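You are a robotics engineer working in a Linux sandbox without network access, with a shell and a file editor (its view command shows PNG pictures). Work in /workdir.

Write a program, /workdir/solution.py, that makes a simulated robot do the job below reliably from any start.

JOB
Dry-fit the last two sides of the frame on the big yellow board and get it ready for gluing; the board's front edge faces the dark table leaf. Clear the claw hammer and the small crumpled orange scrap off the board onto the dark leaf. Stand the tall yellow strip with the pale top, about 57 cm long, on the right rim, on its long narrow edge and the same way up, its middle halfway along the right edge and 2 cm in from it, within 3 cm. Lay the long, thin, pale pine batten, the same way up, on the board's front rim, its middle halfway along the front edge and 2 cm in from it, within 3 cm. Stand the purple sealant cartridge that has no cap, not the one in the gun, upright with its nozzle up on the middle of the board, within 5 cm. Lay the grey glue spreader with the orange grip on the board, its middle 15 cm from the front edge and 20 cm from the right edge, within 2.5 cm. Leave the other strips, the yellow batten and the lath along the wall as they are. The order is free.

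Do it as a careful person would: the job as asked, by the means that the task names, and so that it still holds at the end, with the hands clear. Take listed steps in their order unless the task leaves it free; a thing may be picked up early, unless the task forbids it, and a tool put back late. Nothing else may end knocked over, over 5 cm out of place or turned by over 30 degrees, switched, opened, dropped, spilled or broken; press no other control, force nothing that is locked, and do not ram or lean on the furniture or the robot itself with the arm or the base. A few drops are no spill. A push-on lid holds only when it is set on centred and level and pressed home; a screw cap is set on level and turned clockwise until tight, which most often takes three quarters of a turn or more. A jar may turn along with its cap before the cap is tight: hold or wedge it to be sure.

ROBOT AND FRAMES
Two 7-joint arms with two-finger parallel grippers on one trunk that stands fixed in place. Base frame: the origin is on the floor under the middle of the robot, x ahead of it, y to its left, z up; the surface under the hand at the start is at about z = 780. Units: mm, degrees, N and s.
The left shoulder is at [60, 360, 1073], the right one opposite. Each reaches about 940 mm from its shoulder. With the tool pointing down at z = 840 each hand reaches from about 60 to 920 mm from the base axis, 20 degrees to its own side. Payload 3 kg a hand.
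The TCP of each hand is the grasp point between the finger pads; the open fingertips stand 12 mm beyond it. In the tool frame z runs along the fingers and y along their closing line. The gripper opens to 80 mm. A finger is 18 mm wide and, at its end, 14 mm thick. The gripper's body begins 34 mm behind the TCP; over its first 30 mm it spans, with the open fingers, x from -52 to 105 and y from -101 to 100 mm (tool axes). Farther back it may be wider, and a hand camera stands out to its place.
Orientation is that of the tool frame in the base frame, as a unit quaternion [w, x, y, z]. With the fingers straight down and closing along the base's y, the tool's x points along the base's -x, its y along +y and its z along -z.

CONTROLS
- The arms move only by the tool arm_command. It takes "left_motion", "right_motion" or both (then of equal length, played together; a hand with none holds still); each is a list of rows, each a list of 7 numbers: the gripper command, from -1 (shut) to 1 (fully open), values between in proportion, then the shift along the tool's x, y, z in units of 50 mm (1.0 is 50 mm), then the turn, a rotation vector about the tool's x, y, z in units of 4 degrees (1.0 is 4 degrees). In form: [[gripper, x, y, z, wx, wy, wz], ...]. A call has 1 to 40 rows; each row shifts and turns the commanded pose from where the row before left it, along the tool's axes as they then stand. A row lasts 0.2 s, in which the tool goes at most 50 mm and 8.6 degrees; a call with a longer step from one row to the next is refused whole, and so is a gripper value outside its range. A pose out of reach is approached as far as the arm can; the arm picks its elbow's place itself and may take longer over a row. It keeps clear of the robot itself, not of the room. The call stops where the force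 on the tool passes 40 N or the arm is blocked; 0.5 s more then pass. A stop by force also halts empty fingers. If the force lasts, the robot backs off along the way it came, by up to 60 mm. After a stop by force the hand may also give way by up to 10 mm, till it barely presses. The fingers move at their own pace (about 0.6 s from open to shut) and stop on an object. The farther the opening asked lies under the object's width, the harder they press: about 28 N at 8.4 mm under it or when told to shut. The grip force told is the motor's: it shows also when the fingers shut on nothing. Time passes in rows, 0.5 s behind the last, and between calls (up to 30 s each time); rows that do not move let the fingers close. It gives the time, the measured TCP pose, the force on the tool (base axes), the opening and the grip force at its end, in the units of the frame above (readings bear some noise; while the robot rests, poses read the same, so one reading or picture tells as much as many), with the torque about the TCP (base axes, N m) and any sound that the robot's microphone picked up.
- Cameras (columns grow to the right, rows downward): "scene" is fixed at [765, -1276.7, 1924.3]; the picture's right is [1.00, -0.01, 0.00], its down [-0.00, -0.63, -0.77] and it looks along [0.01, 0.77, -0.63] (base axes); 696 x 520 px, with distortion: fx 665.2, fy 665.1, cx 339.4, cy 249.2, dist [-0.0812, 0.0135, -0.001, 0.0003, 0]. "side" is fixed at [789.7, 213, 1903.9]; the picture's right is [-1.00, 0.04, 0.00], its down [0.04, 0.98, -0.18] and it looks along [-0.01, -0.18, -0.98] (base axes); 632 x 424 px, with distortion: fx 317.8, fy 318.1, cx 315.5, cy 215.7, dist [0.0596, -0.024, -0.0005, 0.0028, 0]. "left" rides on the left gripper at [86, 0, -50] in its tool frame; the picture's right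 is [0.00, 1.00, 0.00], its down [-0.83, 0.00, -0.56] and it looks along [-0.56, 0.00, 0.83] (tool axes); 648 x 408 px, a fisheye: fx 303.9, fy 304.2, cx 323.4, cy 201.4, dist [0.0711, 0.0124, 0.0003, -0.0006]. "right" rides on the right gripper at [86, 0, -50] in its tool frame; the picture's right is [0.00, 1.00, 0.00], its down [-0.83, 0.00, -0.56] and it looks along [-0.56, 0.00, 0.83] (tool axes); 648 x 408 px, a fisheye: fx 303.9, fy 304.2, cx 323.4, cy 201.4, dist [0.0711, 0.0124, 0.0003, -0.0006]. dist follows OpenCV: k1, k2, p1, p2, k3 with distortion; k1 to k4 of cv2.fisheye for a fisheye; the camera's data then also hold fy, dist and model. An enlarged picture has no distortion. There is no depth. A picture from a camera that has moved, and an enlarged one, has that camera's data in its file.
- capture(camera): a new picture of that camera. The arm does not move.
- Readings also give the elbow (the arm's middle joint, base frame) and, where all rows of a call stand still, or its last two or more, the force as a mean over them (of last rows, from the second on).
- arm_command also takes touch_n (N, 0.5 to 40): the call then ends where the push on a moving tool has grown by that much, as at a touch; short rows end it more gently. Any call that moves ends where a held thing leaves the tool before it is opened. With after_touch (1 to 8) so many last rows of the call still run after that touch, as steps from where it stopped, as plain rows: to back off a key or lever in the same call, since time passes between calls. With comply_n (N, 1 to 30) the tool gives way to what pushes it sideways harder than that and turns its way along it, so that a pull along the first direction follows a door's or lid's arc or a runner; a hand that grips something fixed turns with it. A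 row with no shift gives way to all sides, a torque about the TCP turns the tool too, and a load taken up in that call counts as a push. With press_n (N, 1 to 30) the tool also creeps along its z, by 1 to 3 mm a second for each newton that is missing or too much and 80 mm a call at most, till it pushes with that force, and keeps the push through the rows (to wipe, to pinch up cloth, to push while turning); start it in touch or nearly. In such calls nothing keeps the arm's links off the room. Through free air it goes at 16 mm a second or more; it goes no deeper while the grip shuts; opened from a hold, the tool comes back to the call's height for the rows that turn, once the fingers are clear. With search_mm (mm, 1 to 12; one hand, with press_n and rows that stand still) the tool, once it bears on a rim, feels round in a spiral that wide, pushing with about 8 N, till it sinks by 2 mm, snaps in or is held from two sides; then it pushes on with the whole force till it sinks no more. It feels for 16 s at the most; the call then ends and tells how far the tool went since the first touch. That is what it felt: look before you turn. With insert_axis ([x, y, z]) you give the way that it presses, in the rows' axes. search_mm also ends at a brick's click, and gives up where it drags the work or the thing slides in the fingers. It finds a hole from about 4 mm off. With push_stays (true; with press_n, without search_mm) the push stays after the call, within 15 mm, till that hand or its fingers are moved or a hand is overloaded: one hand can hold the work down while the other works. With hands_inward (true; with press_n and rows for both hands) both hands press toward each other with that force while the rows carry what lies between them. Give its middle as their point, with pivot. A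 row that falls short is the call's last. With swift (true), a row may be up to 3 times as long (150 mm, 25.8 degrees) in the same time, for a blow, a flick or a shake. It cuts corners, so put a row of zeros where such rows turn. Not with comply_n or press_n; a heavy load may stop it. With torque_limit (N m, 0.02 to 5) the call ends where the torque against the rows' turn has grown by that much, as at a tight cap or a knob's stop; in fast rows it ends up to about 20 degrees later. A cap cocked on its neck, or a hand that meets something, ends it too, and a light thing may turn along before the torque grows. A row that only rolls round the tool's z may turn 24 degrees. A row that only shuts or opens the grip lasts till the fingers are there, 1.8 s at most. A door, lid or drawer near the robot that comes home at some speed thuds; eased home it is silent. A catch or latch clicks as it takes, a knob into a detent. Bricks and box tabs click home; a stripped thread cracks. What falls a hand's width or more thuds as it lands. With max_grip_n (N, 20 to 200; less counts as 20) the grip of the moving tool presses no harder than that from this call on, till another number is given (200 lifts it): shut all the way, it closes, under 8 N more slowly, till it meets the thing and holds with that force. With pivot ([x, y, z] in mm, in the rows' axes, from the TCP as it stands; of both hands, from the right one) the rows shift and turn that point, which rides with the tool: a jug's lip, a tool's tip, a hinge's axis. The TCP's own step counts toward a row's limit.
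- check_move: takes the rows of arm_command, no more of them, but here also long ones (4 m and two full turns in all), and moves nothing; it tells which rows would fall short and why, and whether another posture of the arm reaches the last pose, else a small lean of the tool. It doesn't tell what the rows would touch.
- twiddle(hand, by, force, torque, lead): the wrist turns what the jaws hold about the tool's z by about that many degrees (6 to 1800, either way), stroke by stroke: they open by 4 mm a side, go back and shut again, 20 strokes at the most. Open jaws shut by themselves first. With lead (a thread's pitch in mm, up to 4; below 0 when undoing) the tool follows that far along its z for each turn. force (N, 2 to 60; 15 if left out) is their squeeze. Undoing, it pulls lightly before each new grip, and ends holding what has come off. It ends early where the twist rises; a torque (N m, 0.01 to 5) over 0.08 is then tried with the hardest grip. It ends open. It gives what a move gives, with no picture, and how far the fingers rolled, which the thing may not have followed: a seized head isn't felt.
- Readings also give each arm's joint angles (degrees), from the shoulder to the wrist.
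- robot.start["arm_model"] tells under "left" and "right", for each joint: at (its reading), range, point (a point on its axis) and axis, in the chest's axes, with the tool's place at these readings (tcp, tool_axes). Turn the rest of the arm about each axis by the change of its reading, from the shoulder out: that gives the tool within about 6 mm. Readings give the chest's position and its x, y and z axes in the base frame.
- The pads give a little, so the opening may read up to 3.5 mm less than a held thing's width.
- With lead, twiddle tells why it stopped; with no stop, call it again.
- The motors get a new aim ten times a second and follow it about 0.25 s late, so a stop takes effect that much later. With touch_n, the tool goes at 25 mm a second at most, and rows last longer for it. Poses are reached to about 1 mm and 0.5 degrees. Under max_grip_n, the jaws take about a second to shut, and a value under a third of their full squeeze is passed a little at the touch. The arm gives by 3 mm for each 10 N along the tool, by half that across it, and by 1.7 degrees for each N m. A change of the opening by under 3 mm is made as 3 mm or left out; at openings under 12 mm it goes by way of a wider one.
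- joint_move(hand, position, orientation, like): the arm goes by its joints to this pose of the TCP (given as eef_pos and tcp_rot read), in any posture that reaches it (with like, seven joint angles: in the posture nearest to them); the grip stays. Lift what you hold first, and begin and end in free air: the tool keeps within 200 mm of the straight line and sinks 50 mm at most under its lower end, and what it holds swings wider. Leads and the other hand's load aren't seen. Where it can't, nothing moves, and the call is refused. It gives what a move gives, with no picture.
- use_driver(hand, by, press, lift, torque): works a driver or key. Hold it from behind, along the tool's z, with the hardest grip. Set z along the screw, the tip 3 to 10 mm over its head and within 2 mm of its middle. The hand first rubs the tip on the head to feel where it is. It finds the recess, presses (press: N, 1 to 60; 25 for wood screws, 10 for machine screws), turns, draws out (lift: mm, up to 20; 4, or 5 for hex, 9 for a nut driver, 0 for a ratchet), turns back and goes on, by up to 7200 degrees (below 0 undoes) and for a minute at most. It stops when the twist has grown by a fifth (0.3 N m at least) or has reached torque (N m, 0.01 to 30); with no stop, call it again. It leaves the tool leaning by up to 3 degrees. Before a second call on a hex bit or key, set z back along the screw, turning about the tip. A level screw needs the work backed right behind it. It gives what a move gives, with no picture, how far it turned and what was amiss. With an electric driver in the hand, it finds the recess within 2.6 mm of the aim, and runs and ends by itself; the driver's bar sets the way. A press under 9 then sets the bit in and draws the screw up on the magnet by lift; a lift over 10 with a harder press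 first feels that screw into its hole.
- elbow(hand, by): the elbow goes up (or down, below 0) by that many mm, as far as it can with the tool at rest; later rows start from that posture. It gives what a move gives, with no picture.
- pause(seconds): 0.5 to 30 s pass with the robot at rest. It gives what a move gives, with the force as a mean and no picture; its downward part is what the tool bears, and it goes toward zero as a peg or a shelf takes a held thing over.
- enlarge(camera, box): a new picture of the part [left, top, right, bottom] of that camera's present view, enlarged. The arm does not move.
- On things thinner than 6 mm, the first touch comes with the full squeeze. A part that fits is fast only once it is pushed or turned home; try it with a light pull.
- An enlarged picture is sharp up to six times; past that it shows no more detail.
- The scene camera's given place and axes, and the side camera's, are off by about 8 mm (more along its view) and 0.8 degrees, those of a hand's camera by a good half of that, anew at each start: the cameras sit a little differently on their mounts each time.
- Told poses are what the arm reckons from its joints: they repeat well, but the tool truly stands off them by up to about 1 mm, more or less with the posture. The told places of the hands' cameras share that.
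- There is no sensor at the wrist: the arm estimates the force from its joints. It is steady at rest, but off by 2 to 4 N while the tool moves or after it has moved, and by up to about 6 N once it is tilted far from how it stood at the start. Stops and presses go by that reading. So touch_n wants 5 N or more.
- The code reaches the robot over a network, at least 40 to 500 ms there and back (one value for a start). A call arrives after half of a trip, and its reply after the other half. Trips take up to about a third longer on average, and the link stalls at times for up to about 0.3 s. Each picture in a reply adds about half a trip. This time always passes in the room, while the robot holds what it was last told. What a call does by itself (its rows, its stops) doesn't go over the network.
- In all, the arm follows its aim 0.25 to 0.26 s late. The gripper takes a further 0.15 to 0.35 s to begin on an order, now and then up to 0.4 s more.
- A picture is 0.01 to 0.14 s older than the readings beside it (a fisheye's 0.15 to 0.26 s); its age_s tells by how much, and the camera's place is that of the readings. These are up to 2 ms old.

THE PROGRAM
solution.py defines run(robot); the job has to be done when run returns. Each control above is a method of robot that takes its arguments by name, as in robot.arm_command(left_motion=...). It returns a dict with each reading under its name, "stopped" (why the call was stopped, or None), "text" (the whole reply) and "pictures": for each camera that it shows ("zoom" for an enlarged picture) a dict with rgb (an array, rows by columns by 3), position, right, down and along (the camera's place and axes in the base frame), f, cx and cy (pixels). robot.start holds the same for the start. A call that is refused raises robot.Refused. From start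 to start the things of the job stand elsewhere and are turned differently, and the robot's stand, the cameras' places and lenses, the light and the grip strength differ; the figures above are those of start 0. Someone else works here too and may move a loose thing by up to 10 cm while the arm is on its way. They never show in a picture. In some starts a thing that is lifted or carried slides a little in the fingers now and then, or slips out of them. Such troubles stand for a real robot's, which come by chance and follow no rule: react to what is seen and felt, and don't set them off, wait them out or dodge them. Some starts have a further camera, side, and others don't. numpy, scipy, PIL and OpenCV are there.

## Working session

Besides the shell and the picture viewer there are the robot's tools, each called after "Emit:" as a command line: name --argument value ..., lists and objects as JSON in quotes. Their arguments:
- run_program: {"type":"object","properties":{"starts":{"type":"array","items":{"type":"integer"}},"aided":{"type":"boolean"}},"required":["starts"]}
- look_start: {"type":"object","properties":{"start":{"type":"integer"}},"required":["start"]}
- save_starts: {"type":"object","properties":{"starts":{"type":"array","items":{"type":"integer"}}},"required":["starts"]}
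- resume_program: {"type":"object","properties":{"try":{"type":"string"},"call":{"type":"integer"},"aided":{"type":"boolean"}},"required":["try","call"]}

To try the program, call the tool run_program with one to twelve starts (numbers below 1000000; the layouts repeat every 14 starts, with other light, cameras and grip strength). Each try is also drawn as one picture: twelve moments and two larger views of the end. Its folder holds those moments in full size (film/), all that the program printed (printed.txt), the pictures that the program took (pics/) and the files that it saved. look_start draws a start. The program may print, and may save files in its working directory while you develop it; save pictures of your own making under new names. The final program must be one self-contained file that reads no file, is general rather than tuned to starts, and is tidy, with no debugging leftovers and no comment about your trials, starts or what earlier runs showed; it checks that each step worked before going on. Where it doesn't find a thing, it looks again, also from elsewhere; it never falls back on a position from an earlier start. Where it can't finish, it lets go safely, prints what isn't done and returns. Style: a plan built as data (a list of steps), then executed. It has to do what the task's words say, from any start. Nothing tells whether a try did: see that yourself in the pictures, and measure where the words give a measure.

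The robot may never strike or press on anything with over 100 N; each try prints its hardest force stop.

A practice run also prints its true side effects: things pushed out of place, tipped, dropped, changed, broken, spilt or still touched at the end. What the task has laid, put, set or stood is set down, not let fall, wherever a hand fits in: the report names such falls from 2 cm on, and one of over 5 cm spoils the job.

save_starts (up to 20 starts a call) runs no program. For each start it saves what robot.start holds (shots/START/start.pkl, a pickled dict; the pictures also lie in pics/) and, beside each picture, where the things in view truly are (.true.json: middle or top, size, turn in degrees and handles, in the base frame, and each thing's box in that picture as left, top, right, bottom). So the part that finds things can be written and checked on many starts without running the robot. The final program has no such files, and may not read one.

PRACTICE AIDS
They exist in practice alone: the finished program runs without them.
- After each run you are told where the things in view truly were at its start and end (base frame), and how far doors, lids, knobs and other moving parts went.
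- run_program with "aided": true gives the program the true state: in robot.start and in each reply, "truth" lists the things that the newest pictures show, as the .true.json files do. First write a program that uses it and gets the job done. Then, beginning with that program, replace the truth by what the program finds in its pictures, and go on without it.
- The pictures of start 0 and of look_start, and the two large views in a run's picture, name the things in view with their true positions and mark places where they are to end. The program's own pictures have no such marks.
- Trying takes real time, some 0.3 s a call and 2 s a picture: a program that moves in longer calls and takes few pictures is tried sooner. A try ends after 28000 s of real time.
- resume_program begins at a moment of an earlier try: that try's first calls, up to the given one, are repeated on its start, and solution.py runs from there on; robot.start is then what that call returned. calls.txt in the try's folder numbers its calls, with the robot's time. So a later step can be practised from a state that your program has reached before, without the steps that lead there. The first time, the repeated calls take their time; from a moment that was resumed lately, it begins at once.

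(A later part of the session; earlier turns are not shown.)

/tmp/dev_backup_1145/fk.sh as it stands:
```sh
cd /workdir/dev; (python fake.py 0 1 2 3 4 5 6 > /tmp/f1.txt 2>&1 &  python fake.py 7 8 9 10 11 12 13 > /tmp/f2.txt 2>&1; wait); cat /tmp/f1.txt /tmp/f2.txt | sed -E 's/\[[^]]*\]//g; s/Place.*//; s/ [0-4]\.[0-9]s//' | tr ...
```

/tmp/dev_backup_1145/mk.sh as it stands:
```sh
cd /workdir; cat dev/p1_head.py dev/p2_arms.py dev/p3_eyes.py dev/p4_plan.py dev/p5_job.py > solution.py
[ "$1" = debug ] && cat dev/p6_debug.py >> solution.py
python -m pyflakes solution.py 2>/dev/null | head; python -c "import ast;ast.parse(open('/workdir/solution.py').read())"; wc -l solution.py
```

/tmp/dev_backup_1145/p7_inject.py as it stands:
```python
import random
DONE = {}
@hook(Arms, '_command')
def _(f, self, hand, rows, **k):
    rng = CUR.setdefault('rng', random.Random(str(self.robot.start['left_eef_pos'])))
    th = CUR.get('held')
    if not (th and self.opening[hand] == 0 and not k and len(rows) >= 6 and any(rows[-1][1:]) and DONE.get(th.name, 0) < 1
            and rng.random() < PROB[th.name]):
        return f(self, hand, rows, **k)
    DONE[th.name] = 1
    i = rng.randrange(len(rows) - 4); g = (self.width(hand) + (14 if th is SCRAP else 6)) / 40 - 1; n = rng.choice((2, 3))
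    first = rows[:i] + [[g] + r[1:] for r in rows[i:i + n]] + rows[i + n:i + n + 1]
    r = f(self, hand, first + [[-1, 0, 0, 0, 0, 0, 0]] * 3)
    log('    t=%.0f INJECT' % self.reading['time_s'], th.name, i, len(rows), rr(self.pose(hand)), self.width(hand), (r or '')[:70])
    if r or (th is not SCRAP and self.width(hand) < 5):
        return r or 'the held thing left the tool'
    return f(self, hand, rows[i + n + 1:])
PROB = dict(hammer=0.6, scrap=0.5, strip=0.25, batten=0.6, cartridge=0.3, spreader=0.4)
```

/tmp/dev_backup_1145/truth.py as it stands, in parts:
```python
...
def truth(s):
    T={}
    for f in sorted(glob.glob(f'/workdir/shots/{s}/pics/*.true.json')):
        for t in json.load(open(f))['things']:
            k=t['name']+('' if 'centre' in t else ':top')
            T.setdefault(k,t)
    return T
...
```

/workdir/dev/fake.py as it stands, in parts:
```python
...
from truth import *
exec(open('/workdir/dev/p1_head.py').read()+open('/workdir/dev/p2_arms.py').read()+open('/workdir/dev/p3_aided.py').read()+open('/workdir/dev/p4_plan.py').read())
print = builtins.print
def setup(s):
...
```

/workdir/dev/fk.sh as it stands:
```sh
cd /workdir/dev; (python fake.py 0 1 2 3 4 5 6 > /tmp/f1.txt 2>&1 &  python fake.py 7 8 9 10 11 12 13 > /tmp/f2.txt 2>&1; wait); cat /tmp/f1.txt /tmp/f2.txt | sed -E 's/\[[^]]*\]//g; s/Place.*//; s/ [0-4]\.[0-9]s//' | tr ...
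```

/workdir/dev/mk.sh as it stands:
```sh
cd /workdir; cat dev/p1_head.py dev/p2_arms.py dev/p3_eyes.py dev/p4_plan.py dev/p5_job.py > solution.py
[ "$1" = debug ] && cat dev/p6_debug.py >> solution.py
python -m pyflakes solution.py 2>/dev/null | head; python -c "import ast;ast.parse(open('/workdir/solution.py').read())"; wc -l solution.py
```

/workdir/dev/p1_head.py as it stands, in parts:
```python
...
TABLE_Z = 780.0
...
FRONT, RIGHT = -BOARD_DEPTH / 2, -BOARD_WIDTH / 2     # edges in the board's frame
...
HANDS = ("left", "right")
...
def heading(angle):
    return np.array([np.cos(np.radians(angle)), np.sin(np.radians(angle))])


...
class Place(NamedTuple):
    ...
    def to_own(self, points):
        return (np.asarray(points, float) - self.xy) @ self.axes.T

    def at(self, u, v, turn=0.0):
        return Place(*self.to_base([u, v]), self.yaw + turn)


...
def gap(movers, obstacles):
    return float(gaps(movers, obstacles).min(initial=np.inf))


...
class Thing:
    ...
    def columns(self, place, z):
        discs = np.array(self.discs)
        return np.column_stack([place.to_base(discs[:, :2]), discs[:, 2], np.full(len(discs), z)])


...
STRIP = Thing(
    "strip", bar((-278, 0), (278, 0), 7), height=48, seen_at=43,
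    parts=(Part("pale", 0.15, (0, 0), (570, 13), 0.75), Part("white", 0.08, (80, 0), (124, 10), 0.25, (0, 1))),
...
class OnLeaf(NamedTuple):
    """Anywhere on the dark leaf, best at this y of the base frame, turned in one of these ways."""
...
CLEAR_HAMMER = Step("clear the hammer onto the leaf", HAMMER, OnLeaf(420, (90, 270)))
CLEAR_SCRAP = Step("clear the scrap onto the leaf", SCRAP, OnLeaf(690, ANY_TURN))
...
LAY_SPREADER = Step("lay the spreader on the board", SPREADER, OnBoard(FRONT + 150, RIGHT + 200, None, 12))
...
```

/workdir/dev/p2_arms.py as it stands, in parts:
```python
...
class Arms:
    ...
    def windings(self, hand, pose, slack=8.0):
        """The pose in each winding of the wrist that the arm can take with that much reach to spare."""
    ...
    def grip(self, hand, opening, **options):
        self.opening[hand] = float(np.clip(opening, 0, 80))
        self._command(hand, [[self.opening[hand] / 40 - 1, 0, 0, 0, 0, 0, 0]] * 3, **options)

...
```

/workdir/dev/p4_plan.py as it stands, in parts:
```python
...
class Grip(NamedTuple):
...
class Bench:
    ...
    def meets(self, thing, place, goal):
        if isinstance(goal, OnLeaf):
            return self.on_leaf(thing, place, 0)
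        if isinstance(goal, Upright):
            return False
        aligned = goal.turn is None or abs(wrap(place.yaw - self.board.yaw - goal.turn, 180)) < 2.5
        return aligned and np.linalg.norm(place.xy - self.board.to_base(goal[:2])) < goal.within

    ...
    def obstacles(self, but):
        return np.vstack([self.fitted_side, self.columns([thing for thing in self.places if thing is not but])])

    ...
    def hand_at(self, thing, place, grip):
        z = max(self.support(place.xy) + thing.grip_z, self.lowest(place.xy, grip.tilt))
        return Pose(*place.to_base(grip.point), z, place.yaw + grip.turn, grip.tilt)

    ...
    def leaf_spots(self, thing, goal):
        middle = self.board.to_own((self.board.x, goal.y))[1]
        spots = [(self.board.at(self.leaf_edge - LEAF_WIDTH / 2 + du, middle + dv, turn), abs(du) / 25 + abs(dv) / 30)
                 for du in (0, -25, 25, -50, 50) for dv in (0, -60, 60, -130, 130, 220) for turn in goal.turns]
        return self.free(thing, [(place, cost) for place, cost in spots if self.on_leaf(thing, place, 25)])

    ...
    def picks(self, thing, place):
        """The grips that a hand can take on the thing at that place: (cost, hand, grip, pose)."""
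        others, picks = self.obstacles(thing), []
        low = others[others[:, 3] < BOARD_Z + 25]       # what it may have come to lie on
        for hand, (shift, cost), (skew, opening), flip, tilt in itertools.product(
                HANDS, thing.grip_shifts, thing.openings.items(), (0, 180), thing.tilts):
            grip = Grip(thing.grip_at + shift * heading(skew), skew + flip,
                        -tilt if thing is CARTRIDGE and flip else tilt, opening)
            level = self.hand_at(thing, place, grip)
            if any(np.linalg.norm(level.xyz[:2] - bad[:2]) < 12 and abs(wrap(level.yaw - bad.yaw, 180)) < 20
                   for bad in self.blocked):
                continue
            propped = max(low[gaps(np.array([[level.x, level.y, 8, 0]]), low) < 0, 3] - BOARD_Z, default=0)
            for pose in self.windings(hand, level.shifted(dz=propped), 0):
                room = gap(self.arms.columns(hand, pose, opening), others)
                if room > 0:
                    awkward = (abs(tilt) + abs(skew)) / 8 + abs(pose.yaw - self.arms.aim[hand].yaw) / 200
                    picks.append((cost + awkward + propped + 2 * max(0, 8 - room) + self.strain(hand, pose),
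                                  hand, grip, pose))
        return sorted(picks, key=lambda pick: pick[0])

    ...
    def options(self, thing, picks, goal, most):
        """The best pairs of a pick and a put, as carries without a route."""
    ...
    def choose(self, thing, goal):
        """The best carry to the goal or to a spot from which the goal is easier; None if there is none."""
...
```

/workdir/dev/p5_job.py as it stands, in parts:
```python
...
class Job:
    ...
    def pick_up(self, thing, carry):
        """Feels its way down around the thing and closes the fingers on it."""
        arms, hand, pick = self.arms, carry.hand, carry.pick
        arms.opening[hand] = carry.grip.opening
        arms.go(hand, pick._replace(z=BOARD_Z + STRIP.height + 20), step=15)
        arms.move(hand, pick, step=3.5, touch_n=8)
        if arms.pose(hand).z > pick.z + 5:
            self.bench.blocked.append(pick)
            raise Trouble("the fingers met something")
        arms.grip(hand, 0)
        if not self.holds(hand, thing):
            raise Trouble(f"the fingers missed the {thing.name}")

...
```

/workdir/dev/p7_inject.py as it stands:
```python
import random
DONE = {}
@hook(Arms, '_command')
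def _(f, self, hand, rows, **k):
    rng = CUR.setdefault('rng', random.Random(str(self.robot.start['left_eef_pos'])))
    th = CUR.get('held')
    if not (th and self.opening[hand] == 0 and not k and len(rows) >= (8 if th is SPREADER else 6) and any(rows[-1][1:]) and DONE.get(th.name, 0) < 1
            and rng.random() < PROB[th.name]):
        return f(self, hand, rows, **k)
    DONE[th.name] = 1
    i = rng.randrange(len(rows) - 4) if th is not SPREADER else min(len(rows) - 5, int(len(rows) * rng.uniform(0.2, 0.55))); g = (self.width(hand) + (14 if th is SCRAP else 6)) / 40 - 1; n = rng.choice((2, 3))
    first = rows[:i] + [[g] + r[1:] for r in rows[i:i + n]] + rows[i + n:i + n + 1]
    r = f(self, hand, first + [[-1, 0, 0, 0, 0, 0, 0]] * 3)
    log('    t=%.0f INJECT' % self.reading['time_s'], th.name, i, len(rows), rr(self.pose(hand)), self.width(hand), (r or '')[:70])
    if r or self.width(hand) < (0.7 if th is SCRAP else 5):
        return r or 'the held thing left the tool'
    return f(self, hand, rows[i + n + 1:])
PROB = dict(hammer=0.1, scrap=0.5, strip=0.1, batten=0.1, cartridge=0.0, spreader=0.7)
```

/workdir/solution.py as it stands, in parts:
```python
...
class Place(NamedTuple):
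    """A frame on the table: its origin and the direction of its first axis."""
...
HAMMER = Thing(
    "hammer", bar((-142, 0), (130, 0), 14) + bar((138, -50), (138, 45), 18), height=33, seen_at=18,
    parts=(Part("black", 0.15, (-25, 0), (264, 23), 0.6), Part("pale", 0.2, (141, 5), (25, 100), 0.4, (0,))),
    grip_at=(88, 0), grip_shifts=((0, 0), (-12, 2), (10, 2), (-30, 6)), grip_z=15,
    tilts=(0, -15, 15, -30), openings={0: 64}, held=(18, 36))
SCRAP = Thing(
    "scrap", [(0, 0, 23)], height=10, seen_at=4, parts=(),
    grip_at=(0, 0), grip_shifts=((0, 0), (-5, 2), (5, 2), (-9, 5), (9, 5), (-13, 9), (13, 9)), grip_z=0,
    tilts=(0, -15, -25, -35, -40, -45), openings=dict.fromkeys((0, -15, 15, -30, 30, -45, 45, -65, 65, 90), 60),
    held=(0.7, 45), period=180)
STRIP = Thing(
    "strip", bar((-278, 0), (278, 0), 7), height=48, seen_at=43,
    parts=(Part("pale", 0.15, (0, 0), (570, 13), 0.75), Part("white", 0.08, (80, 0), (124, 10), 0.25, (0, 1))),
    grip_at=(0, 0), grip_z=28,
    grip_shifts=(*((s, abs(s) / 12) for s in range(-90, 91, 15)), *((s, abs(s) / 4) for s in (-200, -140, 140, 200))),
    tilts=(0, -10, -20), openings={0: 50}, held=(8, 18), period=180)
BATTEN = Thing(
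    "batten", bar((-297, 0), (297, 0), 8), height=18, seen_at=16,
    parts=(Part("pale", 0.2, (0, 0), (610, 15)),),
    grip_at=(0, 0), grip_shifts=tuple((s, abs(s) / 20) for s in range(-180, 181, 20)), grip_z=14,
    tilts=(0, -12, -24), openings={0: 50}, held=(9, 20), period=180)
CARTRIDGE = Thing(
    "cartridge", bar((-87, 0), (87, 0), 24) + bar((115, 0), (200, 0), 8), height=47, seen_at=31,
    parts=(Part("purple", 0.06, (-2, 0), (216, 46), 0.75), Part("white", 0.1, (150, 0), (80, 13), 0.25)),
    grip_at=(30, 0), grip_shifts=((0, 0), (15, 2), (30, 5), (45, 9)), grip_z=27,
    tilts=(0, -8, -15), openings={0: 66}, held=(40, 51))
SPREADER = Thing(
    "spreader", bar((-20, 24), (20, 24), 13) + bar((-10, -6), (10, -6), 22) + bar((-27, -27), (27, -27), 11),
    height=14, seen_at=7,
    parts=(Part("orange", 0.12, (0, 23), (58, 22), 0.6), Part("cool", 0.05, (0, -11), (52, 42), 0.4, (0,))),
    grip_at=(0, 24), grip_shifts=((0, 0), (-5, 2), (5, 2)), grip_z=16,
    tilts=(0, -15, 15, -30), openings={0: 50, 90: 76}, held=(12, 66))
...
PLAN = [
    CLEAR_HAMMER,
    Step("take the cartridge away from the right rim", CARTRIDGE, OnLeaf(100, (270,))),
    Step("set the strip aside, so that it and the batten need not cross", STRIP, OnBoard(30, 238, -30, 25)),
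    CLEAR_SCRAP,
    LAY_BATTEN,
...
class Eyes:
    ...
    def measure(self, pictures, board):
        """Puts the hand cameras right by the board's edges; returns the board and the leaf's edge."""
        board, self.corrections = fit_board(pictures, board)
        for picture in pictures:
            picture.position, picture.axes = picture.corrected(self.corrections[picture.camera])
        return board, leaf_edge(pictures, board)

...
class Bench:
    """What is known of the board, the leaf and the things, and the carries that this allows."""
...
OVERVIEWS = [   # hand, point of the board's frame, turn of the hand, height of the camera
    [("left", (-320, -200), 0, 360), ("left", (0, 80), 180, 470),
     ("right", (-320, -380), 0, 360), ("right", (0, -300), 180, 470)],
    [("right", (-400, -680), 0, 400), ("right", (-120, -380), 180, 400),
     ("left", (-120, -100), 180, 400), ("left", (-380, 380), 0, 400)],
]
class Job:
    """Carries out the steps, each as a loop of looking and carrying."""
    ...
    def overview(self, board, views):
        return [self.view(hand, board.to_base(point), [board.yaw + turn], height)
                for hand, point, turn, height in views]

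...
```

Emit:
resume_program --try "runs/030_start560560" --call 171

```text
start 560560: the program ran to its end; ended at 3594 s after 1014 calls; force stops 0; side effects: yellow strip tipped; picture: runs/032_start560560/film.png
truly, at the start (base frame, mm): claw hammer middle [733.0, 67.0, 798.0], turned -129.0 degrees; dark table leaf top [379.0, 200.0, 780.0], turned -90.0 degrees; creased film scrap middle [895.0, 160.0, 789.0], its own corners [[875.0, 173.0, 784.0], [888.0, 137.0, 784.0], [915.0, 147.0, 784.0], [902.0, 183.0, 784.0]], 82% lying open; yellow frame strip middle [849.0, 208.0, 810.0], turned 176.0 degrees; right rim strip on the yellow board top [822.0, -218.0, 784.0], turned -90.0 degrees; thin pine batten middle [859.0, -53.0, 797.0], turned -157.0 degrees; front rim on the yellow board top [583.0, 160.0, 784.0], turned -90.0 degrees; sealant cartridge middle [805.0, -273.0, 803.0], turned -94.0 degrees; yellow board top [823.0, 160.0, 784.0], turned -90.0 degrees; plastic glue spreader middle [463.0, -222.0, 787.0], turned -95.0 degrees; red nozzle cap middle [566.0, -424.0, 808.0], turned -180.0 degrees; yellow board middle [823.0, 160.0, 782.0], turned -90.0 degrees; short chipboard strip middle [653.0, 573.0, 808.0], turned 180.0 degrees; washer middle [825.0, -385.0, 827.0], turned -90.0 degrees; washer middle [849.0, -355.0, 827.0], turned -90.0 degrees; nut middle [835.0, -430.0, 830.0], turned -70.0 degrees
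truly, at the end (base frame, mm): claw hammer middle [365.0, 358.0, 794.0], turned -86.0 degrees; dark table leaf top [379.0, 200.0, 780.0], turned -90.0 degrees; creased film scrap middle [377.0, 690.0, 780.0], its own corners [[371.0, 670.0, 780.0], [394.0, 685.0, 782.0], [382.0, 710.0, 780.0], [359.0, 694.0, 781.0]], 58% lying open; yellow frame strip middle [753.0, 198.0, 790.0], turned 120.0 degrees; right rim strip on the yellow board top [822.0, -218.0, 784.0], turned -90.0 degrees; thin pine batten middle [380.0, 964.0, 787.0], turned -90.0 degrees; front rim on the yellow board top [583.0, 160.0, 784.0], turned -90.0 degrees; sealant cartridge middle [862.0, -212.0, 807.0], turned -89.0 degrees; yellow board top [823.0, 160.0, 784.0], turned -90.0 degrees; plastic glue spreader middle [884.0, 23.0, 802.0], turned -60.0 degrees; gun trigger middle [501.0, -750.0, 800.0], turned to -0.0 degrees (shut 0.0, open 26.0); caulking gun middle [517.0, -668.0, 802.0], turned 90.0 degrees; loaded sealant cartridge middle [567.0, -576.0, 808.0], turned -180.0 degrees; gun push rod middle [567.0, -800.0, 809.0], slid to 0.0 (shut -40.0, open 150.0); gun release tab middle [582.0, -808.0, 811.0], turned to -0.0 degrees (shut 0.0, open 18.0); short chipboard strip middle [653.0, 573.0, 808.0], turned 180.0 degrees
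truly, parts that move: gun trigger turns from 0 (shut) to 26 (open) degrees: -0 at the start, -0 to -0 on the way, -0 at the end; gun push rod slides from -40 (shut) to 150 (open) mm: 0 at the start, 0 to 0 on the way, 0 at the end; gun release tab turns from 0 (shut) to 18 (open) degrees: -0 at the start, -0 to -0 on the way, -0 at the end; desk stand drawer slides from 0 (shut) to 100 (open) mm: 0 at the start, 0 to 0 on the way, 0 at the end; left clip handle turns from 0 (shut) to 142 (open) degrees: 0 at the start, 0 to 0 on the way, 0 at the end; right clip handle turns from 0 (shut) to 142 (open) degrees: 0 at the start, 0 to 0 on the way, 0 at the end; binder clip jaw turns from 0 (shut) to 40 (open) degrees: -0 at the start, -0 to -0 on the way, -0 at the end; first started nail slides from 0 (shut) to 21 (open) mm: 0 at the start, 0 to 0 on the way, 0 at the end
Trying again to set the strip aside, so that it and the batten need not cross: the fingers missed the strip.
Trying again to set the strip aside, so that it and the batten need not cross: the fingers missed the strip.
Trying again to set the strip aside, so that it and the batten need not cross: the fingers missed the strip.
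Trying again to set the strip aside, so that it and the batten need not cross: the fingers missed the strip.
Trying again to set the strip aside, so that it and the batten need not cross: the fingers missed the strip.
Trying again to set the strip aside, so that it and the batten need not cross: the fingers missed the strip.
Trying again to set the strip aside, so that it and the batten need not cross: the fingers missed the strip.
Trying again to set the strip aside, so that it and the batten need not cross: the fingers missed the strip.
Trying again to set the strip aside, so that it and the batten need not cross: the fingers missed the strip.
Trying again to set the strip aside, so that it and the batten need not cross: the fingers missed the strip.
Trying again to stand the strip on the right rim: the fingers missed the strip.
Trying again to stand the cartridge on the middle of the board: the fingers missed the cartridge.
Trying again to stand the cartridge on the middle of the board: the fingers missed the cartridge.
Trying again to stand the cartridge on the middle of the board: the fingers missed the cartridge.
Trying again to stand the cartridge on the middle of the board: the fingers missed the cartridge.
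Trying again to stand the cartridge on the middle of the board: the fingers missed the cartridge.
Trying again to stand the cartridge on the middle of the board: the fingers missed the cartridge.
Trying again to stand the cartridge on the middle of the board: the fingers missed the cartridge.
Trying again to stand the cartridge on the middle of the board: the fingers missed the cartridge.
Trying again to stand the cartridge on the middle of the board: the fingers missed the cartridge.
Trying again to stand the cartridge on the middle of the board: the fingers missed the cartridge.
NOT DONE: clear the hammer onto the leaf.
NOT DONE: set the strip aside, so that it and the batten need not cross.
NOT DONE: lay the batten on the front rim.
NOT DONE: lay the spreader on the board.
NOT DONE: stand the cartridge on the middle of the board.
```

```bash
cd /workdir && grep -v twist runs/032_start560560/log.txt | head -48 | cut -c1-130
```

```text
board [822, 162, 0.0] [823, 161, 0.2] -313.5 {'left': [-2.6, 2.1, -4.1, 0.4, 0.0, -0.2], 'right': [2.9, 2.4, 3.3, -0.5, 0.1, -0.3]
  find strip [1, 2, 3, 4] l 0.44 [-244, -44, 89.4] 
  find batten [1, 2, 3, 4] l 0.15 [-20, -379, -0.2] 
  find hammer [1, 2, 3, 4] l 0.39 [-410, -89, 90.6] 
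  find cartridge [1, 2, 3, 4] l 0.32 [-434, 205, -92.0] 
  find spreader [1, 2, 3, 4] l 0.85 [-315, -343, -120.0] 
  find scrap [1, 2, 3, 4] l 0.36 [223, -343, -139.2] 
clear the hammer onto the leaf 475.2
  find hammer [5] r 0.22 [-480, -79, 89.4] off [11, 70, -1.2]
  find hammer [6] l 0.23 [-476, -90, 90.0] off [-11, -4, 0.6]
take the cartridge away from the right rim 518.7
  find cartridge [7] l 0.34 [-440, 231, -89.2] off [-26, -8, 2.9]
set the strip aside, so that it and the batten need not cross 522.3
  find strip [8] l 0.43 [-238, -13, -89.9] off [32, -6, 0.7]
  find strip [9] l 0.42 [-239, -10, -89.9] off [-3, -1, 0.0]
  still strip 10 0.22 [-22, -9, 0.0] 
  carry 2.4 left [575, 165, 812, -90, 0] 2 10 [839, 407, 812, -30, 0]
    picked dz 0.1 w 0.0 22.6
!! Trying again to set the strip aside, so that it and the batten need not cross: the fingers missed the strip.
  find batten [11] r 0.36 [6, -376, 0.4] off [27, 3, 0.6]
  find hammer [12] r 0.20 [-477, -80, 90.0] off [10, 1, 0.0]
  find cartridge [13] l 0.34 [-441, 232, -88.2] off [-1, -1, 1.0]
  find spreader [14] r 0.48 [-313, -335, -95.0] off [-8, -2, 25.0]
  find scrap [15] r 0.16 [240, -321, 88.3] off [-28, -6, 47.5]
  find strip [16] l 0.42 [-239, -10, -89.7] off [0, 0, 0.2]
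  still strip 17 0.23 [-6, -11, 0.0] 
  carry 2.4 left [573, 165, 812, -90, 0] 2 10 [839, 407, 812, -30, 0]
    picked dz 0.4 w 0.0 20.2
!! Trying again to set the strip aside, so that it and the batten need not cross: the fingers missed the strip.
  find batten [18] r 0.40 [7, -376, 0.4] off [1, 0, 0.0]
  find hammer [19] l 0.25 [-480, -69, 90.0] off [11, 3, 0.0]
  find cartridge [20] l 0.32 [-441, 232, -87.1] off [0, 0, 1.1]
  find spreader [21] r 0.57 [-313, -335, -95.0] off [0, 0, 0.0]
  find scrap [22] r 0.16 [225, -336, -92.7] off [-16, 15, -1.0]
  find strip [23] l 0.43 [-239, -10, -89.9] off [0, 0, -0.2]
  still strip 24 0.23 [-10, -11, 0.0] 
  carry 2.4 left [573, 165, 812, -90, 0] 2 10 [839, 407, 812, -30, 0]
    picked dz -0.8 w 0.0 20.1
!! Trying again to set the strip aside, so that it and the batten need not cross: the fingers missed the strip.
  find batten [25] r 0.39 [6, -376, 0.4] off [-1, 0, 0.0]
  find hammer [26] l 0.25 [-476, -91, 90.0] off [-22, -4, 0.0]
  find cartridge [27] l 0.36 [-439, 232, -89.7] off [0, 3, -2.7]
  find spreader [28] r 0.56 [-312, -335, -95.0] off [0, 1, 0.0]
  find scrap [29] r 0.16 [243, -336, 93.3] off [-1, 18, 6.0]
  find strip [30] l 0.42 [-239, -10, -89.9] off [0, 0, 0.0]
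  still strip 31 0.23 [-20, -10, 0.0] 
  carry 2.4 left [574, 165, 812, -90, 0] 2 10 [839, 407, 812, -30, 0]
    picked dz -0.1 w 0.0 21.2
```

```bash
cd /workdir && sh dev/mk.sh debug && cat > dev/p8_resume.py <<'E'
def _survey(self):
    g = Place(823, 160, 0); pictures = self.overview(g, OVERVIEWS[0])
    self.bench = Bench(self.arms, *self.eyes.measure(pictures, g))
    self.bench.places.update({HAMMER: Place(374, 360, -90), SCRAP: Place(377, 691, 0), CARTRIDGE: Place(380, 37, -90), BATTEN: Place(582, 162, 90), STRIP: Place(823, -216, 0), SPREADER: Place(510, -175, -93)})
Job.survey = _survey
PLAN[:] = PLAN[6:]
E
cat dev/p8_resume.py >> solution.py
```

```text
1387 solution.py
```

Emit:
resume_program --try "runs/030_start560560" --call 171

```text
start 560560: the program ran to its end; ended at 685 s after 89 calls; force stops 0; side effects: none; picture: runs/033_start560560/film.png
truly, at the start (base frame, mm): claw hammer middle [733.0, 67.0, 798.0], turned -129.0 degrees; dark table leaf top [379.0, 200.0, 780.0], turned -90.0 degrees; creased film scrap middle [895.0, 160.0, 789.0], its own corners [[875.0, 173.0, 784.0], [888.0, 137.0, 784.0], [915.0, 147.0, 784.0], [902.0, 183.0, 784.0]], 82% lying open; yellow frame strip middle [849.0, 208.0, 810.0], turned 176.0 degrees; right rim strip on the yellow board top [822.0, -218.0, 784.0], turned -90.0 degrees; thin pine batten middle [859.0, -53.0, 797.0], turned -157.0 degrees; front rim on the yellow board top [583.0, 160.0, 784.0], turned -90.0 degrees; sealant cartridge middle [805.0, -273.0, 803.0], turned -94.0 degrees; yellow board top [823.0, 160.0, 784.0], turned -90.0 degrees; plastic glue spreader middle [463.0, -222.0, 787.0], turned -95.0 degrees; red nozzle cap middle [566.0, -424.0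, 808.0], turned -180.0 degrees; yellow board middle [823.0, 160.0, 782.0], turned -90.0 degrees; short chipboard strip middle [653.0, 573.0, 808.0], turned 180.0 degrees; washer middle [825.0, -385.0, 827.0], turned -90.0 degrees; washer middle [849.0, -355.0, 827.0], turned -90.0 degrees; nut middle [835.0, -430.0, 830.0], turned -70.0 degrees
truly, at the end (base frame, mm): claw hammer middle [374.0, 360.0, 794.0], turned -90.0 degrees; dark table leaf top [379.0, 200.0, 780.0], turned -90.0 degrees; creased film scrap middle [377.0, 691.0, 786.0], its own corners [[381.0, 676.0, 780.0], [388.0, 683.0, 781.0], [372.0, 705.0, 780.0], [366.0, 700.0, 781.0]], 22% lying open; yellow frame strip middle [822.0, -216.0, 804.0], turned 0.0 degrees; right rim strip on the yellow board top [822.0, -218.0, 784.0], turned -90.0 degrees; thin pine batten middle [582.0, 162.0, 791.0], turned -90.0 degrees; front rim on the yellow board top [583.0, 160.0, 784.0], turned -90.0 degrees; sealant cartridge middle [823.0, 162.0, 942.0], turned 46.0 degrees; yellow board top [822.0, 160.0, 784.0], turned -90.0 degrees; plastic glue spreader middle [714.0, -42.0, 791.0], turned -89.0 degrees; gun trigger middle [501.0, -750.0, 800.0], turned to -0.0 degrees (shut 0.0, open 26.0); caulking gun middle [517.0, -668.0, 802.0], turned 90.0 degrees; loaded sealant cartridge middle [567.0, -576.0, 808.0], turned -180.0 degrees; gun push rod middle [567.0, -800.0, 809.0], slid to 0.0 (shut -40.0, open 150.0); gun release tab middle [582.0, -808.0, 811.0], turned to -0.0 degrees (shut 0.0, open 18.0); short chipboard strip middle [653.0, 573.0, 808.0], turned 180.0 degrees
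truly, parts that move: gun trigger turns from 0 (shut) to 26 (open) degrees: -0 at the start, -0 to -0 on the way, -0 at the end; gun push rod slides from -40 (shut) to 150 (open) mm: 0 at the start, 0 to 0 on the way, 0 at the end; gun release tab turns from 0 (shut) to 18 (open) degrees: -0 at the start, -0 to -0 on the way, -0 at the end; desk stand drawer slides from 0 (shut) to 100 (open) mm: 0 at the start, 0 to 0 on the way, 0 at the end; left clip handle turns from 0 (shut) to 142 (open) degrees: 0 at the start, 0 to 0 on the way, 0 at the end; right clip handle turns from 0 (shut) to 142 (open) degrees: 0 at the start, 0 to 0 on the way, 0 at the end
```

```bash
cd /workdir && cat > dev/mc.py <<'E'
import sys; A=sys.argv[1:]; sys.argv=['x']
exec(open('/workdir/dev/fake.py').read().split("if __name__")[0])
import multiprocessing as mp
I=lambda p:np.round(p).astype(int).tolist()
def job(s):
    rng=np.random.default_rng(s); b=setup(s); sp=b.places[SPREADER]; B=b.board; out=[]
    for th,goal in ((HAMMER,CLEAR_HAMMER.goal),(CARTRIDGE,OnLeaf(100,(270,))),(SCRAP,CLEAR_SCRAP.goal)):
        b.places[th]=min(b.leaf_spots(th,goal),key=lambda x:x[1])[0]
    b.places[BATTEN]=B.at(FRONT+22,0,90); b.places[STRIP]=B.at(0,RIGHT+24,0); n=0
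    while n<14:
        p=Place(*(sp.xy+rng.uniform(40,100)*heading(rng.uniform(0,360))),sp.yaw+rng.uniform(-40,40))
        g=gap(SPREADER.columns(p,TABLE_Z),b.obstacles(SPREADER))
        if g<-3 or (g>25 and rng.random()<0.97): continue
        n+=1; b.places[SPREADER]=p; steps=[]
        for i in range(3):
            c=b.choose(SPREADER,LAY_SPREADER.goal)
            if not c: steps.append(None); break
            steps.append((round(c.cost),c.hand[0],c.grip.turn%180,round(gap(b.arms.columns(c.hand,c.pick,c.grip.opening),b.obstacles(SPREADER)))))
            b.places[SPREADER]=c.target
            if b.meets(SPREADER,c.target,LAY_SPREADER.goal): break
        out.append((s,I([*B.to_own(p.xy),p.yaw]),round(g),steps))
    return out
R=sum(mp.Pool(2).map(job,range(14)),[])
print(len(R),'relays',sum(len(r[3])>1 for r in R),'lengthwise',sum(bool(r[3][0]) and r[3][0][2]==90 for r in R),'tight',sum(bool(r[3][0]) and r[3][0][3]<4 for r in R))
for r in R:
    if None in r[3] or len(r[3])>2: print(r)
E
timeout 570 python dev/mc.py
```

```text
196 relays 1 lengthwise 27 tight 21
(0, [-287, -319, -77], 6, [None])
(0, [-293, -314, -129], 7, [None])
(1, [-283, -327, -128], -1, [None])
(2, [-281, -427, -60], 1, [None])
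(10, [-295, -336, -57], 5, [None])
(11, [-305, -305, -70], 20, [None])
```

```bash
cd /workdir && cat > dev/mc2.py <<'E'
import sys; sys.argv=['x']
exec(open('/workdir/dev/fake.py').read().split("if __name__")[0])
I=lambda p:np.round(p).astype(int).tolist()
for s,p in ((0,(-287,-319,-77)),(0,(-293,-314,-129)),(1,(-283,-327,-128)),(2,(-281,-427,-60)),(10,(-295,-336,-57)),(11,(-305,-305,-70))):
    b=setup(s); B=b.board
    for th,goal in ((HAMMER,CLEAR_HAMMER.goal),(CARTRIDGE,OnLeaf(100,(270,))),(SCRAP,CLEAR_SCRAP.goal)):
        b.places[th]=min(b.leaf_spots(th,goal),key=lambda x:x[1])[0]
    b.places[BATTEN]=B.at(FRONT+22,0,90); b.places[STRIP]=B.at(0,RIGHT+24,0); b.places[SPREADER]=pl=B.at(*p)
    best={}
    for hand,(sh,_),(sk,op),fl,ti in itertools.product(HANDS,SPREADER.grip_shifts,SPREADER.openings.items(),(0,180),SPREADER.tilts):
        g=Grip(SPREADER.grip_at+sh*heading(sk),sk+fl,ti,op)
        for pose in b.windings(hand,b.hand_at(SPREADER,pl,g),0):
            C=b.arms.columns(hand,pose,op); r={t.name[:3]:[round(gap(C[a],b.columns([t]))) for a in (slice(0,2),slice(2,4),slice(4,99))] for t in (STRIP,BATTEN,CARTRIDGE)}
            m=min(map(min,r.values()))
            if sk not in best or m>best[sk][0]: best[sk]=(m,ti,{k:v for k,v in r.items() if min(v)<5})
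    P=b.picks(SPREADER,pl); print(s,p,len(P),len(b.options(SPREADER,P,LAY_SPREADER.goal,40)),best, bool(b.choose(SPREADER,LAY_SPREADER.goal)))
E
python dev/mc2.py; python - <<'E'
import sys; sys.path.insert(0,'/workdir/dev')
from truth import *
T=truth(0); print({k:(T[k]['size'],T[k].get('foot_top_z'),T[k].get('tilt')) for k in ('yellow frame strip','thin pine batten')})
E
```

```text
0 (-287, -319, -77) 2 18 {0: (0, 15, {'bat': [0, 1, 19]}), 90: (-6, -15, {'str': [4, -6, -4]})} True
0 (-293, -314, -129) 0 0 {0: (-2, 0, {'str': [12, 3, -2]}), 90: (-5, 0, {'str': [17, 16, 4], 'bat': [-5, 2, 28]})} False
1 (-283, -327, -128) 0 0 {0: (-4, 15, {'str': [3, -1, -4]}), 90: (-5, 0, {'str': [-5, 0, -2], 'bat': [-3, 2, 28]})} False
2 (-281, -427, -60) 0 0 {0: (-1, -30, {'str': [9, 12, -1]}), 90: (-7, 0, {'str': [-7, -4, -2]})} False
10 (-295, -336, -57) 0 0 {0: (-2, 15, {'bat': [-2, 1, 26]}), 90: (-4, -15, {'str': [3, -4, -4]})} False
11 (-305, -305, -70) 0 0 {0: (-1, -15, {'bat': [-1, 1, 24]}), 90: (-2, 0, {'str': [21, 10, -2]})} False
{'yellow frame strip': ([570.0, 13.0, 40.0], [784.0, 836.0], 1), 'thin pine batten': ([610.0, 15.0, 14.0], [784.0, 810.0], 1)}
```

```bash
cd /workdir && python - <<'E'
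def sub(f,a,b,n=1):
    s=open(f).read(); assert s.count(a)==n,(f,a,s.count(a)); open(f,'w').write(s.replace(a,b))
sub('dev/p1_head.py','height=48, seen_at=43','height=44, seen_at=43')
sub('dev/p5_job.py','STRIP.height + 20','STRIP.height + 25')
sub('dev/p4_plan.py','if room > 0:','if room > -3:')
E
timeout 570 python dev/mc.py
```

```text
196 relays 1 lengthwise 26 tight 27
```

```bash
cd /workdir && sh dev/fk.sh | grep -E "None|ROOM|o200|o140" | sed 's/| car 1.0 R 2 40 o30//' | cut -c1-260; sh dev/mk.sh debug; cat >> solution.py <<'E'
E
cat dev/p7_inject.py | sed 's/^PROB = .*/PROB = dict(hammer=0.3, scrap=0.2, strip=0.25, batten=0.4, cartridge=0.0, spreader=0.7)/' >> solution.py
```

```text
6: | ham 0.8 R 3 10 o87   | strip 2.9 L 2 10 o30 | scrap 4.5 L 2 10 o0 | batten 6.1 L 2 10 o39 | spr 14.4 L 3 14 o24 ROOM 3 | strip relay 4.1 L 2 10 o30 | strip 2.2 R 2 10 o0 | spr 1.3 L 4 40 o24 | car 0.9 L 9 40 o30
1387 solution.py
```

Emit:
run_program --starts '[0,6,10,3]' --aided true

```text
start 0: the program ran to its end; ended at 998 s after 368 calls; force stops 1, the hardest at 40 N; side effects: caulking gun was pushed out of place; picture: runs/034_start0/film.png
truly, at the start (base frame, mm): claw hammer middle [733.0, 67.0, 798.0], turned -129.0 degrees; dark table leaf top [379.0, 200.0, 780.0], turned -90.0 degrees; creased film scrap middle [895.0, 160.0, 789.0], its own corners [[875.0, 173.0, 784.0], [888.0, 137.0, 784.0], [915.0, 147.0, 784.0], [902.0, 183.0, 784.0]], 82% lying open; yellow frame strip middle [849.0, 208.0, 810.0], turned 176.0 degrees; right rim strip on the yellow board top [822.0, -218.0, 784.0], turned -90.0 degrees; thin pine batten middle [859.0, -53.0, 797.0], turned -157.0 degrees; front rim on the yellow board top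 [583.0, 161.0, 784.0], turned -90.0 degrees; sealant cartridge middle [805.0, -273.0, 803.0], turned -94.0 degrees; yellow board top [822.0, 161.0, 784.0], turned -90.0 degrees; plastic glue spreader middle [463.0, -221.0, 787.0], turned -95.0 degrees; red nozzle cap middle [566.0, -424.0, 808.0], turned -180.0 degrees; washer middle [825.0, -385.0, 827.0], turned -90.0 degrees; washer middle [849.0, -355.0, 827.0], turned -90.0 degrees; nut middle [835.0, -430.0, 830.0], turned -70.0 degrees; yellow board middle [822.0, 161.0, 782.0], turned -90.0 degrees; short chipboard strip middle [653.0, 573.0, 808.0], turned 180.0 degrees
truly, at the end (base frame, mm): claw hammer middle [378.0, 418.0, 794.0], turned -90.0 degrees; dark table leaf top [379.0, 200.0, 780.0], turned -90.0 degrees; creased film scrap middle [382.0, 691.0, 786.0], its own corners [[397.0, 686.0, 780.0], [394.0, 695.0, 780.0], [366.0, 695.0, 781.0], [370.0, 690.0, 780.0]], 23% lying open; yellow frame strip middle [817.0, -216.0, 804.0], turned 0.0 degrees; right rim strip on the yellow board top [822.0, -218.0, 784.0], turned -90.0 degrees; thin pine batten middle [584.0, 164.0, 791.0], turned -90.0 degrees; front rim on the yellow board top [583.0, 161.0, 784.0], turned -90.0 degrees; sealant cartridge middle [824.0, 159.0, 942.0], turned 46.0 degrees; yellow board top [822.0, 161.0, 784.0], turned -90.0 degrees; plastic glue spreader middle [713.0, -38.0, 791.0], turned -90.0 degrees; loaded sealant cartridge middle [538.0, -665.0, 808.0], turned -167.0 degrees; red nozzle cap middle [504.0, -517.0, 808.0], turned -167.0 degrees; caulking gun middle [509.0, -765.0, 802.0], turned 103.0 degrees; gun trigger middle [511.0, -849.0, 800.0], turned to -0.0 degrees (shut 0.0, open 26.0); short chipboard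 strip middle [653.0, 573.0, 808.0], turned 180.0 degrees; gun push rod middle [587.0, -883.0, 809.0], slid to -0.4 (shut -40.0, open 150.0)
truly, parts that move: gun trigger turns from 0 (shut) to 26 (open) degrees: -0 at the start, -0 to -0 on the way, -0 at the end; gun push rod slides from -40 (shut) to 150 (open) mm: 0 at the start, -0.4 to 0 on the way, -0.4 at the end; gun release tab turns from 0 (shut) to 18 (open) degrees: -0 at the start, -0 to -0 on the way, -0 at the end; desk stand drawer slides from 0 (shut) to 100 (open) mm: 0 at the start, 0 to 0 on the way, 0 at the end; left clip handle turns from 0 (shut) to 142 (open) degrees: 0 at the start, 0 to 0 on the way, 0 at the end; right clip handle turns from 0 (shut) to 142 (open) degrees: 0 at the start, 0 to 0 on the way, 0 at the end; first started nail slides from 0 (shut) to 21 (open) mm: 0 at the start, 0 to 0 on the way, 0 at the end; second started nail slides from 0 (shut) to 21 (open) mm: 0 at the start, 0 to 0 on the way, 0 at the end
Trying again to clear the hammer onto the leaf: the right hand did not arrive (stopped in row 24 (right hand): the force on the tool passed its limit at 40 N (the readings are from after the stop); the commanded pose is now the measured one).
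Trying again to clear the scrap onto the leaf: the left hand did not arrive (the held thing left the tool).
Trying again to lay the spreader on the board: the spreader slipped.
Trying again to lay the spreader on the board: the right hand did not arrive (the held thing left the tool).
Trying again to clear the hammer onto the leaf: the hammer slipped.
NOT DONE: take the cartridge away from the right rim.

start 6: the program ran to its end; ended at 755 s after 286 calls; force stops 0; side effects: none; picture: runs/034_start6/film.png
truly, at the start (base frame, mm): claw hammer middle [733.0, 167.0, 798.0], turned -129.0 degrees; dark table leaf top [379.0, 300.0, 780.0], turned -90.0 degrees; creased film scrap middle [895.0, 260.0, 789.0], its own corners [[875.0, 273.0, 784.0], [889.0, 237.0, 784.0], [915.0, 247.0, 784.0], [902.0, 283.0, 784.0]], 82% lying open; yellow frame strip middle [849.0, 308.0, 810.0], turned 176.0 degrees; right rim strip on the yellow board top [822.0, -118.0, 784.0], turned -90.0 degrees; thin pine batten middle [859.0, 47.0, 797.0], turned -157.0 degrees; front rim on the yellow board top [583.0, 260.0, 784.0], turned -90.0 degrees; sealant cartridge middle [805.0, -173.0, 803.0], turned -94.0 degrees; yellow board top [823.0, 260.0, 784.0], turned -90.0 degrees; plastic glue spreader middle [482.0, -96.0, 787.0], turned 88.0 degrees; red nozzle cap middle [566.0, -324.0, 808.0], turned -180.0 degrees; washer middle [825.0, -285.0, 827.0], turned -90.0 degrees; washer middle [849.0, -255.0, 827.0], turned -90.0 degrees; nut middle [835.0, -330.0, 830.0], turned -70.0 degrees
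truly, at the end (base frame, mm): claw hammer middle [377.0, 423.0, 794.0], turned -91.0 degrees; dark table leaf top [379.0, 300.0, 780.0], turned -90.0 degrees; creased film scrap middle [382.0, 692.0, 786.0], its own corners [[376.0, 679.0, 780.0], [383.0, 679.0, 780.0], [388.0, 706.0, 780.0], [380.0, 706.0, 781.0]], 21% lying open; yellow frame strip middle [817.0, -117.0, 804.0], turned 0.0 degrees; right rim strip on the yellow board top [822.0, -118.0, 784.0], turned -90.0 degrees; thin pine batten middle [585.0, 264.0, 791.0], turned -91.0 degrees; front rim on the yellow board top [583.0, 260.0, 784.0], turned -90.0 degrees; sealant cartridge middle [823.0, 259.0, 942.0], turned 49.0 degrees; yellow board top [823.0, 260.0, 784.0], turned -90.0 degrees; plastic glue spreader middle [711.0, 68.0, 791.0], turned 179.0 degrees; gun trigger middle [501.0, -650.0, 800.0], turned to -0.0 degrees (shut 0.0, open 26.0); caulking gun middle [517.0, -568.0, 802.0], turned 90.0 degrees; gun push rod middle [567.0, -700.0, 809.0], slid to 0.0 (shut -40.0, open 150.0); gun release tab middle [582.0, -708.0, 811.0], turned to -0.0 degrees (shut 0.0, open 18.0); loaded sealant cartridge middle [567.0, -476.0, 808.0], turned -180.0 degrees; short chipboard strip middle [653.0, 673.0, 808.0], turned 180.0 degrees
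truly, parts that move: gun trigger turns from 0 (shut) to 26 (open) degrees: -0 at the start, -0 to -0 on the way, -0 at the end; gun push rod slides from -40 (shut) to 150 (open) mm: 0 at the start, 0 to 0 on the way, 0 at the end; gun release tab turns from 0 (shut) to 18 (open) degrees: -0 at the start, -0 to -0 on the way, -0 at the end; desk stand drawer slides from 0 (shut) to 100 (open) mm: 0 at the start, 0 to 0 on the way, 0 at the end; left clip handle turns from 0 (shut) to 142 (open) degrees: 0 at the start, 0 to 0 on the way, 0 at the end; right clip handle turns from 0 (shut) to 142 (open) degrees: 0 at the start, 0 to 0 on the way, 0 at the end; cartridge piston slides from 0 (shut) to 107 (open) mm: 0 at the start, 0 to 0 on the way, 0 at the end
Trying again to make room: the left hand did not arrive (the held thing left the tool).
Trying again to lay the spreader on the board: the fingers missed the spreader.

start 10: the program ran to its end; ended at 779 s after 305 calls; force stops 0; side effects: none; picture: runs/034_start10/film.png
truly, at the start (base frame, mm): claw hammer middle [683.0, 67.0, 798.0], turned -129.0 degrees; dark table leaf top [329.0, 200.0, 780.0], turned -90.0 degrees; creased film scrap middle [845.0, 160.0, 789.0], its own corners [[825.0, 173.0, 784.0], [838.0, 137.0, 784.0], [865.0, 147.0, 784.0], [852.0, 183.0, 784.0]], 82% lying open; yellow frame strip middle [799.0, 208.0, 810.0], turned 176.0 degrees; right rim strip on the yellow board top [772.0, -218.0, 784.0], turned -90.0 degrees; thin pine batten middle [809.0, -53.0, 797.0], turned -157.0 degrees; front rim on the yellow board top [533.0, 160.0, 784.0], turned -90.0 degrees; sealant cartridge middle [755.0, -273.0, 803.0], turned -94.0 degrees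; yellow board top [773.0, 160.0, 784.0], turned -90.0 degrees; plastic glue spreader middle [429.0, -102.0, 787.0], turned -81.0 degrees; red nozzle cap middle [516.0, -424.0, 808.0], turned -180.0 degrees; washer middle [775.0, -385.0, 827.0], turned -90.0 degrees; washer middle [799.0, -355.0, 827.0], turned -90.0 degrees; yellow board middle [773.0, 160.0, 782.0], turned -90.0 degrees; nut middle [785.0, -430.0, 830.0], turned -70.0 degrees; short chipboard strip middle [603.0, 573.0, 808.0], turned 180.0 degrees
truly, at the end (base frame, mm): claw hammer middle [300.0, 421.0, 794.0], turned -90.0 degrees; dark table leaf top [329.0, 200.0, 780.0], turned -90.0 degrees; creased film scrap middle [336.0, 692.0, 786.0], its own corners [[351.0, 686.0, 780.0], [348.0, 696.0, 781.0], [321.0, 695.0, 780.0], [324.0, 690.0, 780.0]], 17% lying open; yellow frame strip middle [764.0, -218.0, 804.0], turned 0.0 degrees; right rim strip on the yellow board top [772.0, -218.0, 784.0], turned -90.0 degrees; thin pine batten middle [534.0, 164.0, 791.0], turned -90.0 degrees; front rim on the yellow board top [533.0, 160.0, 784.0], turned -90.0 degrees; sealant cartridge middle [773.0, 161.0, 942.0], turned 44.0 degrees; yellow board top [773.0, 160.0, 784.0], turned -90.0 degrees; plastic glue spreader middle [661.0, -41.0, 791.0], turned -89.0 degrees; caulking gun middle [467.0, -668.0, 802.0], turned 90.0 degrees; gun trigger middle [451.0, -750.0, 800.0], turned to -0.0 degrees (shut 0.0, open 26.0); loaded sealant cartridge middle [517.0, -576.0, 808.0], turned -180.0 degrees; gun push rod middle [517.0, -800.0, 809.0], slid to 0.0 (shut -40.0, open 150.0); gun release tab middle [532.0, -808.0, 811.0], turned to -0.0 degrees (shut 0.0, open 18.0); short chipboard strip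 middle [603.0, 573.0, 808.0], turned 180.0 degrees
truly, parts that move: gun trigger turns from 0 (shut) to 26 (open) degrees: -0 at the start, -0 to -0 on the way, -0 at the end; gun push rod slides from -40 (shut) to 150 (open) mm: 0 at the start, 0 to 0 on the way, 0 at the end; gun release tab turns from 0 (shut) to 18 (open) degrees: -0 at the start, -0 to -0 on the way, -0 at the end; desk stand drawer slides from 0 (shut) to 100 (open) mm: 0 at the start, 0 to 0 on the way, 0 at the end; left clip handle turns from 0 (shut) to 142 (open) degrees: 0 at the start, 0 to 0 on the way, 0 at the end; right clip handle turns from 0 (shut) to 142 (open) degrees: 0 at the start, 0 to 0 on the way, 0 at the end; cartridge piston slides from 0 (shut) to 107 (open) mm: 0 at the start, 0 to 0 on the way, 0 at the end
Trying again to clear the hammer onto the leaf: the right hand did not arrive (the held thing left the tool).
Trying again to lay the spreader on the board: the left hand did not arrive (the held thing left the tool).
Trying again to lay the spreader on the board: the fingers met something.

start 3: the program ran to its end; ended at 1172 s after 415 calls; force stops 0; side effects: none; picture: runs/034_start3/film.png
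truly, at the start (base frame, mm): claw hammer middle [683.0, 117.0, 798.0], turned -129.0 degrees; dark table leaf top [329.0, 250.0, 780.0], turned -90.0 degrees; creased film scrap middle [845.0, 210.0, 789.0], its own corners [[825.0, 223.0, 784.0], [839.0, 187.0, 784.0], [865.0, 197.0, 784.0], [852.0, 233.0, 784.0]], 82% lying open; yellow frame strip middle [799.0, 258.0, 810.0], turned 176.0 degrees; right rim strip on the yellow board top [772.0, -168.0, 784.0], turned -90.0 degrees; thin pine batten middle [809.0, -3.0, 797.0], turned -157.0 degrees; front rim on the yellow board top [533.0, 210.0, 784.0], turned -90.0 degrees; sealant cartridge middle [755.0, -223.0, 803.0], turned -94.0 degrees; yellow board top [773.0, 210.0, 784.0], turned -90.0 degrees; plastic glue spreader middle [410.0, -108.0, 787.0], turned -114.0 degrees; red nozzle cap middle [516.0, -374.0, 808.0], turned -180.0 degrees; washer middle [799.0, -305.0, 827.0], turned -90.0 degrees; washer middle [775.0, -335.0, 827.0], turned -90.0 degrees; nut middle [785.0, -380.0, 830.0], turned -70.0 degrees; desk stand drawer middle [800.0, -352.0, 798.0], slid to 0.0 (shut 0.0, open 100.0); wing nut middle [818.0, -396.0, 836.0], turned -30.0 degrees
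truly, at the end (base frame, mm): claw hammer middle [328.0, 423.0, 794.0], turned -90.0 degrees; dark table leaf top [329.0, 250.0, 780.0], turned -90.0 degrees; creased film scrap middle [332.0, 689.0, 783.0], its own corners [[347.0, 687.0, 787.0], [337.0, 682.0, 788.0], [321.0, 695.0, 791.0], [321.0, 697.0, 787.0]], 23% lying open; yellow frame strip middle [766.0, -167.0, 804.0], turned 0.0 degrees; right rim strip on the yellow board top [772.0, -168.0, 784.0], turned -90.0 degrees; thin pine batten middle [534.0, 216.0, 791.0], turned -90.0 degrees; front rim on the yellow board top [533.0, 210.0, 784.0], turned -90.0 degrees; sealant cartridge middle [774.0, 211.0, 941.0], turned 48.0 degrees; yellow board top [773.0, 210.0, 784.0], turned -90.0 degrees; plastic glue spreader middle [656.0, 7.0, 791.0], turned -89.0 degrees; gun trigger middle [451.0, -700.0, 800.0], turned to -0.0 degrees (shut 0.0, open 26.0); caulking gun middle [466.0, -618.0, 802.0], turned 90.0 degrees; loaded sealant cartridge middle [516.0, -526.0, 808.0], turned -180.0 degrees; gun push rod middle [517.0, -750.0, 809.0], slid to 0.0 (shut -40.0, open 150.0); gun release tab middle [532.0, -757.0, 811.0], turned to -0.0 degrees (shut 0.0, open 18.0); short chipboard strip middle [603.0, 623.0, 808.0], turned 180.0 degrees
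truly, parts that move: desk stand drawer slides from 0 (shut) to 100 (open) mm: 0 at the start, 0 to 0 on the way, 0 at the end; gun trigger turns from 0 (shut) to 26 (open) degrees: -0 at the start, -0 to -0 on the way, -0 at the end; gun push rod slides from -40 (shut) to 150 (open) mm: 0 at the start, 0 to 0 on the way, 0 at the end; gun release tab turns from 0 (shut) to 18 (open) degrees: -0 at the start, -0 to -0 on the way, -0 at the end; left clip handle turns from 0 (shut) to 142 (open) degrees: 0 at the start, 0 to 0 on the way, 0 at the end; right clip handle turns from 0 (shut) to 142 (open) degrees: 0 at the start, 0 to 0 on the way, 0 at the end; first started nail slides from 0 (shut) to 21 (open) mm: 0 at the start, 0 to 0 on the way, 0 at the end; second started nail slides from 0 (shut) to 21 (open) mm: 0 at the start, 0 to 0 on the way, 0 at the end
Trying again to lay the spreader on the board: the left hand did not arrive (the held thing left the tool).
Trying again to lay the spreader on the board: the fingers met something.
```

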